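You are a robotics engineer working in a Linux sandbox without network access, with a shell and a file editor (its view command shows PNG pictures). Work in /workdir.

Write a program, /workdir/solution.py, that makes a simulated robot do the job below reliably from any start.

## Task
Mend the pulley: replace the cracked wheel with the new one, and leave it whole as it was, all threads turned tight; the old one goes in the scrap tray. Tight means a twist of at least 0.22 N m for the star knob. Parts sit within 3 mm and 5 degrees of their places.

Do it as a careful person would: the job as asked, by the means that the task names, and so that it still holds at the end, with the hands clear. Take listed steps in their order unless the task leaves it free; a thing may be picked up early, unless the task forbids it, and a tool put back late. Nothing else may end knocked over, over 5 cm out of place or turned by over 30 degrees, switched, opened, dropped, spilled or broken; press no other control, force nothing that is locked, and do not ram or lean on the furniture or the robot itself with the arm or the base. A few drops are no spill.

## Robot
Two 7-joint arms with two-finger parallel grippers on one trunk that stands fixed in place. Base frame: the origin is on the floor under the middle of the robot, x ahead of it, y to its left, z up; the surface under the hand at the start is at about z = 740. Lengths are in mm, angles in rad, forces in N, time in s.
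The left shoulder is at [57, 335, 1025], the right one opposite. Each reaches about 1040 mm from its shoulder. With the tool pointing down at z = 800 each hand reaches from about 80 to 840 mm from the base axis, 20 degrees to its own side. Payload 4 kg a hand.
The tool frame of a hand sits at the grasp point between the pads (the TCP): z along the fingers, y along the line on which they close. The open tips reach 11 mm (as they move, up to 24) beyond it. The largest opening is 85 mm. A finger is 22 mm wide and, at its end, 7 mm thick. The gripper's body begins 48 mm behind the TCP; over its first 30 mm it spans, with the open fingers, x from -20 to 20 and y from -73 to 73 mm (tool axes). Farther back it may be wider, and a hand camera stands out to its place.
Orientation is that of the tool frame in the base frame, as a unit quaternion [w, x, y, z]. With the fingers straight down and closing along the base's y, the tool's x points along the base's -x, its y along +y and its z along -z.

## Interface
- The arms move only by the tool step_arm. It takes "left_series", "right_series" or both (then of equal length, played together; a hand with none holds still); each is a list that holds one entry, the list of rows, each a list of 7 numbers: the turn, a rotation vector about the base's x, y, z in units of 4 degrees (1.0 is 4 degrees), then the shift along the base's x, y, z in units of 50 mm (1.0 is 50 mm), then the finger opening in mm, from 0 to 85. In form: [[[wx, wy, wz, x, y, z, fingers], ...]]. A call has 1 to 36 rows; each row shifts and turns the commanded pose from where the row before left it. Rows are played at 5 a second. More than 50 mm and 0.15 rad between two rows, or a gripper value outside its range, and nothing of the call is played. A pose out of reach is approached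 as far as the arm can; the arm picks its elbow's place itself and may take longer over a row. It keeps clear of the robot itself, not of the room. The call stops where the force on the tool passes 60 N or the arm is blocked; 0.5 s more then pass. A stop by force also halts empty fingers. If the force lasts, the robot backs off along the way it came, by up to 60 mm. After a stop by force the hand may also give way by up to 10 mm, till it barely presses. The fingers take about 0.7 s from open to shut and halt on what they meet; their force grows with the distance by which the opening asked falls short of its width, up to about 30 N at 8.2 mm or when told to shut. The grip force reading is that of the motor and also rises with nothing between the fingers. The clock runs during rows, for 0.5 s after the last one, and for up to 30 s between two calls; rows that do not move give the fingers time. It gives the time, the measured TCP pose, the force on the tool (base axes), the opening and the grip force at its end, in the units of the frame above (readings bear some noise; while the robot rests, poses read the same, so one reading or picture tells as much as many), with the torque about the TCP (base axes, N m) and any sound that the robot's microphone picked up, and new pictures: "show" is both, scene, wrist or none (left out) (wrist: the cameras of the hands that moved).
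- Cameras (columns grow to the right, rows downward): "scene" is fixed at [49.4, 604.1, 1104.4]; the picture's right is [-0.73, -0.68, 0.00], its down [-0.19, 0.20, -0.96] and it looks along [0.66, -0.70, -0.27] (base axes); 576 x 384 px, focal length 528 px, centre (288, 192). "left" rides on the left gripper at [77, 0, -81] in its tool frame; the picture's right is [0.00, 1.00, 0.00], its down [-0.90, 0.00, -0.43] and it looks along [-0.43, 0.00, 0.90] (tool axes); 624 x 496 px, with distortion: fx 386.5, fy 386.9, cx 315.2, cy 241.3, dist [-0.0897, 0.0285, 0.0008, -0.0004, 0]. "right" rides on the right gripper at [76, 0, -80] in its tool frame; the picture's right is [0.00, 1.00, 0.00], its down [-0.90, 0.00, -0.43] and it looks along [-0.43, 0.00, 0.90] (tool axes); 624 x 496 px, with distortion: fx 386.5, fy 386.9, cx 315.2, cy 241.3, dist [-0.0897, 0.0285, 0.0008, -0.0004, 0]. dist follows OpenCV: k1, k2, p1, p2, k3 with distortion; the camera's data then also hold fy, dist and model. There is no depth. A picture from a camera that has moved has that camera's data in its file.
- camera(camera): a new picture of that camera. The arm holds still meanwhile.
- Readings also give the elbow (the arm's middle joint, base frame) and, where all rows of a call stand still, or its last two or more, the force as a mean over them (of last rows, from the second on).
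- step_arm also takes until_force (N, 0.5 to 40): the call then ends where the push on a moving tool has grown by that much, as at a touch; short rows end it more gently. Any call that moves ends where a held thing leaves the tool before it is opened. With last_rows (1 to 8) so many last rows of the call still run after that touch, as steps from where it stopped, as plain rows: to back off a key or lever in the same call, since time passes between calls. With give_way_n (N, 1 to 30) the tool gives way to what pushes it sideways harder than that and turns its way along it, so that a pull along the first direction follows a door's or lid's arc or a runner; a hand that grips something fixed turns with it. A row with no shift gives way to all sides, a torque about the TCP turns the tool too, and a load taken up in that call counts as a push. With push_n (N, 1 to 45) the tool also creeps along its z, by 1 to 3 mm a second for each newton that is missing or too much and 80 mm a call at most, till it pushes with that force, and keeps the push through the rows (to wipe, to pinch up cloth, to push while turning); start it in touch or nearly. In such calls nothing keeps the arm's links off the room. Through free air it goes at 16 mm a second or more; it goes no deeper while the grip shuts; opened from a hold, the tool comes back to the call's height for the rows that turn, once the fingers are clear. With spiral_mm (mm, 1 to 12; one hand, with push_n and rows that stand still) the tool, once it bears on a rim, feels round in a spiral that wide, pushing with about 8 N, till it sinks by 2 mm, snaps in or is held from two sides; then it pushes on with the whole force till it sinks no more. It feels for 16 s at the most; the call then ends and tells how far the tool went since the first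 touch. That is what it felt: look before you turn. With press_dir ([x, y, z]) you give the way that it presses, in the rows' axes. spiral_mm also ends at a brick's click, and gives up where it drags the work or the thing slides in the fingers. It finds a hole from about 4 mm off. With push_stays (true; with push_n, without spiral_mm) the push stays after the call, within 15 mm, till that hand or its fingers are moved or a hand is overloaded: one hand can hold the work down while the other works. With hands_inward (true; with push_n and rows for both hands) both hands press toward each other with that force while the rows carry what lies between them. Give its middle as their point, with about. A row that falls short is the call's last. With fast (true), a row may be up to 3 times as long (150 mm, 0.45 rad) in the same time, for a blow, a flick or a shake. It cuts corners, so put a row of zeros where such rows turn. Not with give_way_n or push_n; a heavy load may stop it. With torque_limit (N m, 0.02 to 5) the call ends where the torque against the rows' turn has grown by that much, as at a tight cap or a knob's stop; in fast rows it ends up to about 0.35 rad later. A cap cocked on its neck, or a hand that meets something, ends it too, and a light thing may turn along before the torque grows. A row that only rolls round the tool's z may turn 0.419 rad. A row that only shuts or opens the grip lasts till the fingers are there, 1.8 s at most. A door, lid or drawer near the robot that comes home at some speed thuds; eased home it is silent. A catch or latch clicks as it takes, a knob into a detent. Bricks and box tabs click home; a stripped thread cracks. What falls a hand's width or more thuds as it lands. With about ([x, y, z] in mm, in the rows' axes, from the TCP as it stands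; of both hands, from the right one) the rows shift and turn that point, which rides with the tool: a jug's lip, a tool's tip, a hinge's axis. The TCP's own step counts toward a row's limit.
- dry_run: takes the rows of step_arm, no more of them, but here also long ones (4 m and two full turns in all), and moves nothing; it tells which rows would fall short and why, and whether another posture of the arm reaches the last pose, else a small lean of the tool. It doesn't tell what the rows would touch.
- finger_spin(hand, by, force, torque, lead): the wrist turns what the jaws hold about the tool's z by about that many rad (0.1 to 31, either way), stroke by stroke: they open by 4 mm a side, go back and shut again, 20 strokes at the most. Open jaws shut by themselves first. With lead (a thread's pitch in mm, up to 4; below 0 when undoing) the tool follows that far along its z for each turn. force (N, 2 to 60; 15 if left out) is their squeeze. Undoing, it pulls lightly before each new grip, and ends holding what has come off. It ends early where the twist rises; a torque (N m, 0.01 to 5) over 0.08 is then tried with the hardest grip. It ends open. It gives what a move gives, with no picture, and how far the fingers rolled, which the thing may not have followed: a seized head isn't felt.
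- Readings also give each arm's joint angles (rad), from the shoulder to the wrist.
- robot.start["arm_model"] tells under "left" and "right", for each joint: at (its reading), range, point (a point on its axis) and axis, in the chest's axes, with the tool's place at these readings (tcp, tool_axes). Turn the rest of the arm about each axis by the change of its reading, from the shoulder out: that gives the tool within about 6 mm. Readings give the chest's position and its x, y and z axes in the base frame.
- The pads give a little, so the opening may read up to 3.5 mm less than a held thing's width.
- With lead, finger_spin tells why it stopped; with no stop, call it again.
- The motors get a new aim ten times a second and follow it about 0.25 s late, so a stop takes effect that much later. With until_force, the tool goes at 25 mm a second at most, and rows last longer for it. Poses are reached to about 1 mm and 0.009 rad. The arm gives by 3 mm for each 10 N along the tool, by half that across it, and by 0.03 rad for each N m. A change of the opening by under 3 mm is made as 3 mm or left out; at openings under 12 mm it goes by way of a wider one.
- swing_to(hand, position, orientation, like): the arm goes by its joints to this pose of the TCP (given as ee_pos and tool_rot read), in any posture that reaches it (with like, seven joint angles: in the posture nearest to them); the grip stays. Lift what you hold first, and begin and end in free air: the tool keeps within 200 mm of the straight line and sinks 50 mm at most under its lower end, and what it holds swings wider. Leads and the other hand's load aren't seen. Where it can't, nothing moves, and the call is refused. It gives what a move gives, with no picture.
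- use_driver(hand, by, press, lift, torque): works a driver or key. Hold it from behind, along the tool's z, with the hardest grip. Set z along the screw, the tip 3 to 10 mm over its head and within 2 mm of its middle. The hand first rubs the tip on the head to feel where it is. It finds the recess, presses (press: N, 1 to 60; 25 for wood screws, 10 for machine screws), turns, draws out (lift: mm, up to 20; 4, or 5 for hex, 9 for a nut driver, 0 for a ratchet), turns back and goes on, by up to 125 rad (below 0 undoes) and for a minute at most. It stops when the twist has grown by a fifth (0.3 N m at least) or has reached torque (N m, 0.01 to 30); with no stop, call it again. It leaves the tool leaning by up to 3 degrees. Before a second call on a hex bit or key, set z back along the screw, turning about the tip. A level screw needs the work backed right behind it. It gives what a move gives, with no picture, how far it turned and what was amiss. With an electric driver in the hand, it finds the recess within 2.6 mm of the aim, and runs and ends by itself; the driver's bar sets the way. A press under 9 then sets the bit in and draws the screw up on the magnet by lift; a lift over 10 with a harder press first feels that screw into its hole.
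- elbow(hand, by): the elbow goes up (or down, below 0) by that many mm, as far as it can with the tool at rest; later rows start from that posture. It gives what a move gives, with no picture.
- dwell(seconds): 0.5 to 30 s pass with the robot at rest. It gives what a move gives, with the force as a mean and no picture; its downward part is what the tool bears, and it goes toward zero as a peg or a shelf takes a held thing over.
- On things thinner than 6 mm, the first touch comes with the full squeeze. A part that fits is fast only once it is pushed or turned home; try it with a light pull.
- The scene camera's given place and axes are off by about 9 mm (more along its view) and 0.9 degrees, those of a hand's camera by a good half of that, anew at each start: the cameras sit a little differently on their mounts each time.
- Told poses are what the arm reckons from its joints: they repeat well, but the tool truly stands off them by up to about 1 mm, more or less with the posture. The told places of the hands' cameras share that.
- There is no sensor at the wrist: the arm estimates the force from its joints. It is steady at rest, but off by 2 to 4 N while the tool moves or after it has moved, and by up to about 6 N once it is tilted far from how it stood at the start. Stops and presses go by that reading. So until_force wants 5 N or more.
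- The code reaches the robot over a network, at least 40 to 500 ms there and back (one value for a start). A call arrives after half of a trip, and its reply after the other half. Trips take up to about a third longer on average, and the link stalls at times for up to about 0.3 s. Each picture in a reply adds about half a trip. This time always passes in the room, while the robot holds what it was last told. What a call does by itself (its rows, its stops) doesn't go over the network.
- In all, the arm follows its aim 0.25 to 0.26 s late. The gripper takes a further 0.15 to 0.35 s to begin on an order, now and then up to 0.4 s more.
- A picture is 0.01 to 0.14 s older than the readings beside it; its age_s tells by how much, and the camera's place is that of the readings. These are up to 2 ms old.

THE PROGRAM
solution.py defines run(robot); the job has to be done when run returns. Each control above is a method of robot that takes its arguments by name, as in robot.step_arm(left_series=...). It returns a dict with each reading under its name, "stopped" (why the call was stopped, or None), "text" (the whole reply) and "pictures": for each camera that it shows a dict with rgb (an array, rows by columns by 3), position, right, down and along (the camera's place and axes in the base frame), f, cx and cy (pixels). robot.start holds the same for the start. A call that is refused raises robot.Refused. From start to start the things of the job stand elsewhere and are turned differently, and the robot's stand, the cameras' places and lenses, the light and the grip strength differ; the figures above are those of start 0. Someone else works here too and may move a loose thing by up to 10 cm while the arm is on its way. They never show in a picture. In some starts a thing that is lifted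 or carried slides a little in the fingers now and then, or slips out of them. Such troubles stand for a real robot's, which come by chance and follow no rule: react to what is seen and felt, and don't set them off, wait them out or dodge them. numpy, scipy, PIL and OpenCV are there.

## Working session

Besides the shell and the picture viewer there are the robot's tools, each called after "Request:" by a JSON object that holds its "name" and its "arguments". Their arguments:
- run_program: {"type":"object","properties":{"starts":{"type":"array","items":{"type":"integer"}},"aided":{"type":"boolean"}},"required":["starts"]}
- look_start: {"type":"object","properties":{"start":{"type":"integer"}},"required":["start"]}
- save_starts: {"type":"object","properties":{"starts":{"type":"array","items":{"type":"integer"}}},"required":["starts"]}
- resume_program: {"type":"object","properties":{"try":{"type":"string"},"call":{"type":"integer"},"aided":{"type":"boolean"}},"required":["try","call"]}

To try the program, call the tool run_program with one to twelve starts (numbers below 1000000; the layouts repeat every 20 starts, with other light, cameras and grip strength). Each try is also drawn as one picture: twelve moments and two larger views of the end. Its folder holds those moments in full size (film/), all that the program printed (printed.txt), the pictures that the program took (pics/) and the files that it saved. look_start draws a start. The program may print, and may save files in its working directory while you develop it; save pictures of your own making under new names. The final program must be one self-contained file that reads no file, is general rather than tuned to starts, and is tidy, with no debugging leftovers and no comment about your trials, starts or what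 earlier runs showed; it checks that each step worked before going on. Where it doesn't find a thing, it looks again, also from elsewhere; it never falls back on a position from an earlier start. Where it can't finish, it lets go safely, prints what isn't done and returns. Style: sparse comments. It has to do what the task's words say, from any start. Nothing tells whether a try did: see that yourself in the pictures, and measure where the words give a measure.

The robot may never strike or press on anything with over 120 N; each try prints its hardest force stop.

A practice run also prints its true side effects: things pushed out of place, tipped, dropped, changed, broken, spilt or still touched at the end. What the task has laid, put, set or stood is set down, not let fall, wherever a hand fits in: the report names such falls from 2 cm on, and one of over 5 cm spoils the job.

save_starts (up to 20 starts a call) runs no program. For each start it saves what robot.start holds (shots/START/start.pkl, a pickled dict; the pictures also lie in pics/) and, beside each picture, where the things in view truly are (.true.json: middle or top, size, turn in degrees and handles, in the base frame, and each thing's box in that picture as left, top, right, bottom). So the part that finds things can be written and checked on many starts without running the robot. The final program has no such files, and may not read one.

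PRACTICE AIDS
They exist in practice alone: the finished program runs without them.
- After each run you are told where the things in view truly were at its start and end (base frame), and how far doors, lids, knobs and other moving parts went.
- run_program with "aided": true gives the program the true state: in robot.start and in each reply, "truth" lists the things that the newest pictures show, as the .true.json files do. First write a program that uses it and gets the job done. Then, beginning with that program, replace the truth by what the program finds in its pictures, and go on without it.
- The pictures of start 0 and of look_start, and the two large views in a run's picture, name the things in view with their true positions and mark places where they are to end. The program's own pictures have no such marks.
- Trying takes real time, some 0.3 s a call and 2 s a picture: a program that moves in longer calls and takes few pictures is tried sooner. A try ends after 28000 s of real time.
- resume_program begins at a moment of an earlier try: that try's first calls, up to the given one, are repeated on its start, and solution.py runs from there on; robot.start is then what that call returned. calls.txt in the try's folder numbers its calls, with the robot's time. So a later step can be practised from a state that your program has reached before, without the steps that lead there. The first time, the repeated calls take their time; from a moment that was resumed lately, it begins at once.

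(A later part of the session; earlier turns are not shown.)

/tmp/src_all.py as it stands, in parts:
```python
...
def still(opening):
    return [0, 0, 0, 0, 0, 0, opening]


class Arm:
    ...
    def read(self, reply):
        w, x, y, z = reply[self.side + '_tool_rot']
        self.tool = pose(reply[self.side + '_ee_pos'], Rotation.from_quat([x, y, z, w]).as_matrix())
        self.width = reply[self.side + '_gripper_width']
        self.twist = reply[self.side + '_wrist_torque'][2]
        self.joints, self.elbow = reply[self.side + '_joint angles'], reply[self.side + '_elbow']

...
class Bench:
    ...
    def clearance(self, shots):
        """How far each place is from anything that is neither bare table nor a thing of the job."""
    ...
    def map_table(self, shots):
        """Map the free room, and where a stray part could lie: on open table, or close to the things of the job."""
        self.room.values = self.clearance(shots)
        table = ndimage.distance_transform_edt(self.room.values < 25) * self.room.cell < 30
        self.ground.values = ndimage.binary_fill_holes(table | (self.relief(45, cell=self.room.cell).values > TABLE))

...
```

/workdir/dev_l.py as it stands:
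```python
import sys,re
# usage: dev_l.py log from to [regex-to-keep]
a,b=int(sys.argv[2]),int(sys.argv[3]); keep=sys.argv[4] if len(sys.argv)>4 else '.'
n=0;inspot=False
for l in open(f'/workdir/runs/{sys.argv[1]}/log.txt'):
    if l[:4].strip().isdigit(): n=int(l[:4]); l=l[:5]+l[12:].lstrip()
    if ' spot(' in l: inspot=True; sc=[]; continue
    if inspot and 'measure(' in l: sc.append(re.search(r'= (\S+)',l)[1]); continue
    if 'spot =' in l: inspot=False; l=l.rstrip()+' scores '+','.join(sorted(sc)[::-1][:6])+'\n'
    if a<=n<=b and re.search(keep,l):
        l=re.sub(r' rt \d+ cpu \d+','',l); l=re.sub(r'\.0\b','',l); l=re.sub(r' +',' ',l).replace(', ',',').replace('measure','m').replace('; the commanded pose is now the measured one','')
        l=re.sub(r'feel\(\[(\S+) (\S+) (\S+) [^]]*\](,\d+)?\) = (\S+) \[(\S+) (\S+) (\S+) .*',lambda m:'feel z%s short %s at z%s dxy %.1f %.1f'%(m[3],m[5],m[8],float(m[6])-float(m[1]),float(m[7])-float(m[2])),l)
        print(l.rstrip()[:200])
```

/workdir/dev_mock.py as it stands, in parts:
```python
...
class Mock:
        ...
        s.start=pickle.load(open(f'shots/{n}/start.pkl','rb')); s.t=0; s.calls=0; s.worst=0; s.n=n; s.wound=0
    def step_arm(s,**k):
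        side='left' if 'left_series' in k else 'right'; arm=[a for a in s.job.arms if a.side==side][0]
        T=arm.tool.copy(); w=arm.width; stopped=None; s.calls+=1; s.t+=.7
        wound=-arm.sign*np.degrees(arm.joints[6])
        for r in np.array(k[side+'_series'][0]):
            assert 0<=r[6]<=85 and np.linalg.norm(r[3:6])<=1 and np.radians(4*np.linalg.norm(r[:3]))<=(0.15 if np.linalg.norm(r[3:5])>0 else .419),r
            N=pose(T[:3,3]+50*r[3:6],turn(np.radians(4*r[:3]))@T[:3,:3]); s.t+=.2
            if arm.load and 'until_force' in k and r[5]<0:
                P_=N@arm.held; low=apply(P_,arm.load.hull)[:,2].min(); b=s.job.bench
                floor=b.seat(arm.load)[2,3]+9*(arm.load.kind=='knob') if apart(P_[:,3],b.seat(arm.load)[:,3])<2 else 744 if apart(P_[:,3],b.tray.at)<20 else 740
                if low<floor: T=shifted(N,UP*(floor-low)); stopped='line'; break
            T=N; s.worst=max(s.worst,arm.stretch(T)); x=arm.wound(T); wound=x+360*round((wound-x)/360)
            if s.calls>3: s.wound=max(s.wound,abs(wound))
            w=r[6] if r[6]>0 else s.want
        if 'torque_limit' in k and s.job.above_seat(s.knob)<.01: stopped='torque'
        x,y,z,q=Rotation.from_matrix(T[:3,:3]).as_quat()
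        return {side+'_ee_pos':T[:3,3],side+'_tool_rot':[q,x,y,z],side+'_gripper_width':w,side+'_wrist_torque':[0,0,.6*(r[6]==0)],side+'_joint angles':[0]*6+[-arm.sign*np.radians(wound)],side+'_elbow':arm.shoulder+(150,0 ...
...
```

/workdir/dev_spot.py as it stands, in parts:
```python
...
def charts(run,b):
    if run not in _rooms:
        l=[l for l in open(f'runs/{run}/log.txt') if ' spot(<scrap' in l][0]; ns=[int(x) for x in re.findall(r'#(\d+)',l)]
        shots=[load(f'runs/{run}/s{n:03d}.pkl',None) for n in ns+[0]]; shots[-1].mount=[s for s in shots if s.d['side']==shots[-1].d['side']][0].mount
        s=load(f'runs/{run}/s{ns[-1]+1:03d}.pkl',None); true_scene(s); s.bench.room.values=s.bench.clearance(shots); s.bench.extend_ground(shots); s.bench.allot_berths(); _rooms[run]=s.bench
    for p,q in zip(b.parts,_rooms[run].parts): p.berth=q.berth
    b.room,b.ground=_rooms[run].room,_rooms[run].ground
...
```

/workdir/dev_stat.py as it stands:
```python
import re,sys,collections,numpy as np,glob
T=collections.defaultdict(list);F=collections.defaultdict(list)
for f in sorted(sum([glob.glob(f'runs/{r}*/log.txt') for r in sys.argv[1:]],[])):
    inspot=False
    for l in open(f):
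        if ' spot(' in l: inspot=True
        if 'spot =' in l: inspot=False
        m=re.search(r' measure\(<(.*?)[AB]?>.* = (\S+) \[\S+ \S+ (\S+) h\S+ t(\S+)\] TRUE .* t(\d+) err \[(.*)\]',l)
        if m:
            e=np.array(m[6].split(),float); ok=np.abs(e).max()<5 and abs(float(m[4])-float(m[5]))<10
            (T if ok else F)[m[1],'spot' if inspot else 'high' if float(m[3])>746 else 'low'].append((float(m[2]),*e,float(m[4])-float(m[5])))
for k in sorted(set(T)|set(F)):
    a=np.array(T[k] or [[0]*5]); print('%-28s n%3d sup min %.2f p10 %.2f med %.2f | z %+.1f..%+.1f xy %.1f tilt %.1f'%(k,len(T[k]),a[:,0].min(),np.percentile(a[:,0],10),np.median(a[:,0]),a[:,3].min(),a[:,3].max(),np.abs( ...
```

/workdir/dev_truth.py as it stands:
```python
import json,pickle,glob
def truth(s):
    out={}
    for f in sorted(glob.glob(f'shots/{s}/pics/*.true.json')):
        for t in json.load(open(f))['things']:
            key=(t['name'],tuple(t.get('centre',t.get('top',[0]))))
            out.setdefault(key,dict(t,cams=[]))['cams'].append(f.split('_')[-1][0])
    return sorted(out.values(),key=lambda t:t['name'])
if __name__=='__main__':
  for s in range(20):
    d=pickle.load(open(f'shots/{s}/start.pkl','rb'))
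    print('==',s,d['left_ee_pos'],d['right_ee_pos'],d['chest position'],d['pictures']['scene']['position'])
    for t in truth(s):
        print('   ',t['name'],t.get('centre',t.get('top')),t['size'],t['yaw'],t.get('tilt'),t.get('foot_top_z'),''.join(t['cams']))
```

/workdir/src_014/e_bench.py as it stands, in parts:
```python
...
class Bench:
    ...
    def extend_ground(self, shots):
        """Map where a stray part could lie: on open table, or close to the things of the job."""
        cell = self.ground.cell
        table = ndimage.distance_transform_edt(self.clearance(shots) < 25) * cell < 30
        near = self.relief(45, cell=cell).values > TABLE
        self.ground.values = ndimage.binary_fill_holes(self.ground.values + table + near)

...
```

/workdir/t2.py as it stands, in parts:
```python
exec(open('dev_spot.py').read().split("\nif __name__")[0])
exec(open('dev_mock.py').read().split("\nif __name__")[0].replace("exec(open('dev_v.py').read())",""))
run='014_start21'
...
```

```bash
cd /workdir && python3 - <<'EOF'
s=open('dev_mock.py').read()
s=s.replace("    def step_arm(s,**k):","    def elbow(s,hand,by):\n        a=[a for a in s.job.arms if a.side==hand][0]; return s.step_arm(**{hand+'_series':[[still(min(a.width,85))]]})\n    def step_arm(s,**k):")
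open('dev_mock.py','w').write(s)
s=open('dev_spot.py').read().replace("s.bench.room.values=s.bench.clearance(shots); s.bench.extend_ground(shots);","s.bench.map_table(shots);")
open('dev_spot.py','w').write(s)
EOF
(python3 dev_mock.py q 0 1 2 4 7 & python3 dev_mock.py q 11 15 16 17 6; wait); grep -n "ledge\|LEDGES" src/*.py | head; python3 dev_l.py 014_start21 0 9999 'FORCED|AUDIT|spot =|Trying|Stopped' | cut -c1-190 | tail -32
```

```text
0 lllllllrllllllll sim 804 calls 395 stretch 721.7 wound 141 cpu 6
1 lllllll3r9ll3llllll sim 817 calls 399 stretch 733.1 wound 150 cpu 6
2 lllllllrllllllll sim 804 calls 394 stretch 704.0 wound 142 cpu 6
4 llllllrrllllllll sim 808 calls 395 stretch 705.2 wound 141 cpu 6
7 llllllrrlrrrrrrr sim 802 calls 394 stretch 723.6 wound 142 cpu 6
11 lllllll3r9l18ll3llllll sim 848 calls 414 stretch 733.0 wound 150 cpu 6
15 rlrlrrrrl9rrrlrlr sim 860 calls 403 stretch 729.3 wound 153 cpu 6
16 lllllllrllllllll sim 812 calls 394 stretch 687.9 wound 144 cpu 6
17 rlllrlrrl3rlrlllr sim 857 calls 403 stretch 726.7 wound 149 cpu 6
6 lllllllrllllllll sim 812 calls 395 stretch 705.0 wound 141 cpu 6
src/e_bench.py:8:LEDGES = (4, 29, 40, 54, 67, 77)
src/e_bench.py:180:        for ledge in LEDGES if part is not self.tray and (part.round or not lean) else []:
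src/e_bench.py:181:            found += survey.candidates(part, attitudes(part, lean, TABLE + ledge), 4, self.scene, below > ledge - 3)
 834 spot = False [685.6 -30.5 741.2 h-1.6 t0] TRUE [686,-30,744] h-75 t0 err [-0.4 -0.5 1.7] scores 0.63,0.58,0.56,0.54,0.36,0.24
 843 spot = False [685.6 -30.5 741.2 h-1.6 t0] TRUE [686,-30,744] h-75 t0 err [-0.4 -0.5 1.7] scores 0.00,0.00,0.00
 852 spot = False [685.6 -30.5 741.2 h-1.6 t0] TRUE [686,-30,744] h-75 t0 err [-0.4 -0.5 1.7] scores 0.44,0.43,0.32,0.29,0.14,0.00
 862 spot = False [685.6 -30.5 741.2 h-1.6 t0] TRUE [686,-30,744] h-75 t0 err [-0.4 -0.5 1.7] scores 0.55,0.38,0.37,0.36,0.36,0.29
 872 spot = False [685.6 -30.5 741.2 h-1.6 t0] TRUE [686,-30,744] h-75 t0 err [-0.4 -0.5 1.7] scores 0.25,0.25,0.24,0.24,0.23,0.22
 881 spot = True [689.8 -36.1 741.9 h-159.4 t26.3] TRUE [686,-30,744] h-75 t0 err [ 3.2 -4.2 1.9] scores 0.38,0.38,0.31,0.31,0.31,0.30
 887 spot = True [685.6 -30.4 741.1 h1.1 t0] TRUE [686,-30,744] h-75 t0 err [-0.4 -0.4 1.6] scores 0.57,0.42,0.09,0.00,0.00
 893 spot = True [695.6 13.6 769.2 h0.1 t176.9] TRUE [696,13,764] h-97 t3 err [ -0.6 -0.3 -10.5] scores 0.55,0.52,0.43,0.42,0.42,0.37
Trying again: no hand can get at the cracked wheel.
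 907 AUDIT lost <thrust ringA> (#240,#241,#242,#243) [685.6 -30.4 741.1 h1.1 t0] TRUE [686,-30,744] h-75 t0 err [-0.4 -0.4 1.6]
 907 spot = True [695.9 12.5 747.6 h12.3 t2.6] TRUE [696,13,764] h-97 t3 err [-0.1 0.2 -0.7] scores 0.79,0.78,0.76,0.12,0.10
 926 spot = True [685.9 -29.9 740.8 h-2.4 t0] TRUE [686,-30,744] h-75 t0 err [-0.1 0.1 1.3] scores 0.46,0.29,0.28,0.27,0.20,0.20
 938 spot = True [695.9 13.7 769.1 h0.4 t176.7] TRUE [696,13,764] h-97 t3 err [ -0.6 -0.1 -10.7] scores 0.50,0.49,0.40,0.39,0.39,0.38
Trying again: no hand can get at the cracked wheel.
 952 AUDIT lost <thrust ringA> (#254,#255,#256,#257) [685.7 -30.4 741.5 h-5.1 t0] TRUE [686,-30,744] h-75 t0 err [-0.3 -0.4 2. ]
 952 spot = True [696 12.6 747.8 h7.2 t2.5] TRUE [696,13,764] h-97 t3 err [-0. 0.3 -0.5] scores 0.78,0.77,0.73,0.11,0.10
 971 spot = False [685.7 -30.4 741.5 h-5.1 t0] TRUE [686,-30,744] h-75 t0 err [-0.3 -0.4 2. ] scores 0.29,0.28,0.27,0.20,0.20,0.18
 981 spot = False [685.7 -30.4 741.5 h-5.1 t0] TRUE [686,-30,744] h-75 t0 err [-0.3 -0.4 2. ] scores 0.69,0.68,0.62,0.52,0.44,0.21
 990 spot = False [685.7 -30.4 741.5 h-5.1 t0] TRUE [686,-30,744] h-75 t0 err [-0.3 -0.4 2. ] scores 0.59,0.52,0.49,0.49,0.33,0.28
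 999 spot = False [685.7 -30.4 741.5 h-5.1 t0] TRUE [686,-30,744] h-75 t0 err [-0.3 -0.4 2. ] scores 0.00,0.00,0.00
1008 spot = False [685.7 -30.4 741.5 h-5.1 t0] TRUE [686,-30,744] h-75 t0 err [-0.3 -0.4 2. ] scores 0.55,0.50,0.43,0.42,0.34,0.00
1019 spot = False [685.7 -30.4 741.5 h-5.1 t0] TRUE [686,-30,744] h-75 t0 err [-0.3 -0.4 2. ] scores 0.54,0.51,0.40,0.40,0.40,0.30
1029 spot = False [685.7 -30.4 741.5 h-5.1 t0] TRUE [686,-30,744] h-75 t0 err [-0.3 -0.4 2. ] scores 0.52,0.32,0.30,0.26,0.24,0.23
1038 spot = True [686.7 -35.6 741.8 h169.3 t23.3] TRUE [686,-30,744] h-75 t0 err [ 0.9 -3.8 1.9] scores 0.36,0.33,0.32,0.30,0.30,0.30
1050 spot = True [695.2 14 769.8 h2.2 t175.3] TRUE [696,13,764] h-97 t3 err [-0.7 -0.3 -9.9] scores 0.46,0.46,0.43,0.42,0.42,0.34
Trying again: no hand can get at the cracked wheel.
Trying again: the right arm was stopped: stopped in row 15 (right hand): the arm was blocked (upper arm on something outside); the commanded pose is now the md one.
Trying again: the right arm was stopped: stopped in row 3 (right hand): the arm was blocked (upper arm on something outside); the commanded pose is now the md one.
Trying again: the right arm was stopped: stopped in row 4 (right hand): the arm was blocked (upper arm on something outside); the commanded pose is now the md one.
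Trying again: the right arm was stopped: stopped in row 3 (right hand): the arm was blocked (upper arm on something outside); the commanded pose is now the md one.
Trying again: the right arm was stopped: stopped in row 3 (right hand): the arm was blocked (upper arm on something outside); the commanded pose is now the md one.
Stopped: too many attempts failed. Not done: put the cracked wheel in the scrap tray; put on the new wheel; put on the thrust ring; put on the side plate; put on the spacer; put on the space
```

```bash
cd /workdir && python3 dev_l.py 014_start21 885 940 | cut -c1-210 | head -24
```

```text
 885 | hardest press of base,trunk or arm so far: 56 N
 887 m(<thrust ringA>,(#236,#237)) = 0.43 [686 -31.5 739.2 h-156.9 t20.7] TRUE [686,-30,744] h-75 t0 err [-0.7 -0.1 -0.6]
 887 spot = True [685.6 -30.4 741.1 h1.1 t0] TRUE [686,-30,744] h-75 t0 err [-0.4 -0.4 1.6] scores 0.57,0.42,0.09,0.00,0.00
 887 bring(<cracked wheelA>,scrapped,<scrap tray>)
 887 plan(<cracked wheelA>,<scrap tray>) = plan(right [695.6 12.4 793.3 h-115.1 t177] w-143 -> [689.9 -152.3 787.4 h-120.2 t177] w-136 True)
 888 | hardest press of base,trunk or arm so far: 56 N
 891 | hardest press of base,trunk or arm so far: 56 N
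 893 m(<cracked wheelA>,(#238,#239)) = 0.43 [695.5 13.3 747.8 h9.3 t0] TRUE [696,13,764] h-97 t3 err [-0.5 0.3 -0.5]
 893 spot = True [695.6 13.6 769.2 h0.1 t176.9] TRUE [696,13,764] h-97 t3 err [ -0.6 -0.3 -10.5] scores 0.55,0.52,0.43,0.42,0.42,0.37
Trying again: no hand can get at the cracked wheel.
 893 withdraw()
 894 | hardest press of base,trunk or arm so far: 56 N
 894 look_about([695.59 13.59 769.23])
 895 | hardest press of base,trunk or arm so far: 56 N
 896 | hardest press of base,trunk or arm so far: 56 N
 899 | hardest press of base,trunk or arm so far: 56 N
 902 | hardest press of base,trunk or arm so far: 56 N
 905 | hardest press of base,trunk or arm so far: 56 N
 907 AUDIT lost <thrust ringA> (#240,#241,#242,#243) [685.6 -30.4 741.1 h1.1 t0] TRUE [686,-30,744] h-75 t0 err [-0.4 -0.4 1.6]
 907 look_about = (#240,#241,#242,#243)
 907 spot = True [695.9 12.5 747.6 h12.3 t2.6] TRUE [696,13,764] h-97 t3 err [-0.1 0.2 -0.7] scores 0.79,0.78,0.76,0.12,0.10
 908 | hardest press of base,trunk or arm so far: 56 N
 911 | hardest press of base,trunk or arm so far: 56 N
 913 m(<cracked wheelA>,(#244,#245)) = 0.49 [696.1 13.4 747.8 h12.9 t0] TRUE [696,13,764] h-97 t3 err [ 0.1 0.4 -0.5]
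```

```bash
cd /workdir && python3 dev_stat.py 011 014 | grep -v spot; sed -n 20,60p dev_v.py; grep -n "def true_scene" -A22 dev_dims.py
```

```text
('cracked wheel', 'high')    n 44 sup min 0.39 p10 0.44 med 0.64 | z -0.7..+0.8 xy 1.2 tilt 3.0 false [0.66, 0.25, 0.14]
('cracked wheel', 'low')     n 30 sup min 0.69 p10 0.71 med 0.79 | z -0.4..+0.8 xy 1.5 tilt 0.0 false [0.74]
('hanger', 'high')           n 41 sup min 0.34 p10 0.59 med 0.76 | z -2.2..+0.8 xy 2.3 tilt 0.7 false [0.12, 0.11, 0.09]
('hanger', 'low')            n 38 sup min 0.47 p10 0.51 med 0.57 | z -2.0..-0.0 xy 3.3 tilt 0.0 false [0.61, 0.32, 0.09, 0.02]
('new wheel', 'high')        n 32 sup min 0.65 p10 0.67 med 0.73 | z -1.1..+0.6 xy 1.2 tilt 1.5 false [0.85, 0.82, 0.82, 0.82, 0.81]
('new wheel', 'low')         n 26 sup min 0.65 p10 0.69 med 0.80 | z -0.2..+0.4 xy 1.6 tilt 0.0 false []
('scrap tray', 'low')        n 30 sup min 0.43 p10 0.45 med 0.57 | z -3.9..+0.5 xy 3.8 tilt 0.0 false []
('side plate', 'high')       n 36 sup min 0.49 p10 0.64 med 0.74 | z -1.3..+0.1 xy 1.8 tilt 0.0 false [0.81, 0.12]
('side plate', 'low')        n 39 sup min 0.61 p10 0.73 med 0.80 | z -0.8..+0.5 xy 1.1 tilt 0.0 false [0.85, 0.83, 0.82, 0.82, 0.75]
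('spacer', 'high')           n 77 sup min 0.64 p10 0.72 med 0.83 | z -0.3..+1.6 xy 1.9 tilt 1.3 false [0.88, 0.34]
('spacer', 'low')            n 78 sup min 0.60 p10 0.66 med 0.73 | z -0.8..+1.1 xy 1.5 tilt 0.0 false [0.81, 0.03]
('star knob', 'high')        n380 sup min 0.26 p10 0.58 med 0.68 | z -1.7..+1.5 xy 4.0 tilt 2.8 false [0.4, 0.36, 0.31, 0.26, 0.26]
('star knob', 'low')         n 77 sup min 0.65 p10 0.71 med 0.79 | z -0.6..+1.0 xy 1.6 tilt 0.0 false [0.37, 0.37, 0.3, 0.19, 0.02]
('thrust ring', 'high')      n 41 sup min 0.52 p10 0.60 med 0.67 | z -0.1..+1.8 xy 1.7 tilt 0.5 false [0.64, 0.03]
('thrust ring', 'low')       n 39 sup min 0.55 p10 0.59 med 0.72 | z -0.5..+2.0 xy 1.5 tilt 0.0 false [0.75, 0.72, 0.72, 0.55, 0.43]
            u=np.round((u+.5)*sc-.5).astype(int); cv2.circle(im,tuple(map(int,u)),1 if sc>1.2 else 0,(0,255,0),-1)
    if crop is not None: im=im[int(crop[1]*sc):int(crop[3]*sc),int(crop[0]*sc):int(crop[2]*sc)].copy()
    cv2.putText(im,getattr(shot,'name',''),(4,14),0,0.5,(0,255,255),1)
    return im
def sheet(ims,cols,name='a'):
    h=max(i.shape[0] for i in ims);w=max(i.shape[1] for i in ims)
    M=np.zeros((h*-(-len(ims)//cols),w*cols,3),np.uint8)
    for k,i in enumerate(ims): M[k//cols*h:k//cols*h+i.shape[0],k%cols*w:k%cols*w+i.shape[1]]=i
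    cv2.imwrite('/workdir/view/'+name+'.png',M)
TINT=dict(plate='red',frame='red',hanger='pale',spacer='pale',wheel='dark',ring='yellow',knob='dark',nest='dark',tray='yellow')
def P(kind,x,y,z,yaw=0,tint=None):
    p=Part(kind,kind,tint or TINT[kind]); p.pose=pose((x,y,z),about_z(yaw)); return p
def start_shot(s,side,mount):
    d=pickle.load(open(f'/workdir/shots/{s}/start.pkl','rb')); w,x,y,z=d[side+'_tool_rot']
    sh=Shot(d['pictures'][side],mount,pose(d[side+'_ee_pos'],Rotation.from_quat([x,y,z,w]).as_matrix()),85); sh.rgb=d['pictures'][side]['rgb']; sh.name=f'{s}{side}'; return sh
4:def true_scene(s):
5-    """parts at true poses where truth agrees with belief; others as believed (flag .good)"""
6-    b=Bench(); out=[]
7-    for i,(p,(name,kind,tint,ps,mounted,lost)) in enumerate(zip(b.parts,s.d['parts'])):
8-        p.pose,p.mounted,p.lost,p.good,p.idx=ps,mounted,lost,False,i
9-        p.belief=ps
10-        if lost or ps is None: continue
11-        out.append(p)
12-        if s.d['load']==i: continue
13-        ts=[t for t in s.truth if t['name']==NAMES.get(name,name)]
14-        if kind=='nest': p.good=True; continue
15-        if not ts: continue
16-        t=min(ts,key=lambda t:np.linalg.norm(p.middle-t['centre']))
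17-        if np.linalg.norm(p.middle-t['centre'])>7 or t['tilt']>0: continue
18-        z=t['foot_top_z'][0]
19-        zs=[740,744,740+p.seat[2,3]]+([816] if kind=='knob' else [])
20-        z0=min(zs,key=lambda v:abs(v-z))
21-        if abs(z0-z)>0.5: continue
22-        h=heading(ps[:,0])
23-        if not p.round: h=t['yaw']+(90 if kind=='tray' else 0); h+=180*round((heading(ps[:,0])-h)/180)
24-        p.pose=pose((*t['centre'][:2],z0),about_z(h)); p.good=True
25-    s.bench=b
26-    return out
```

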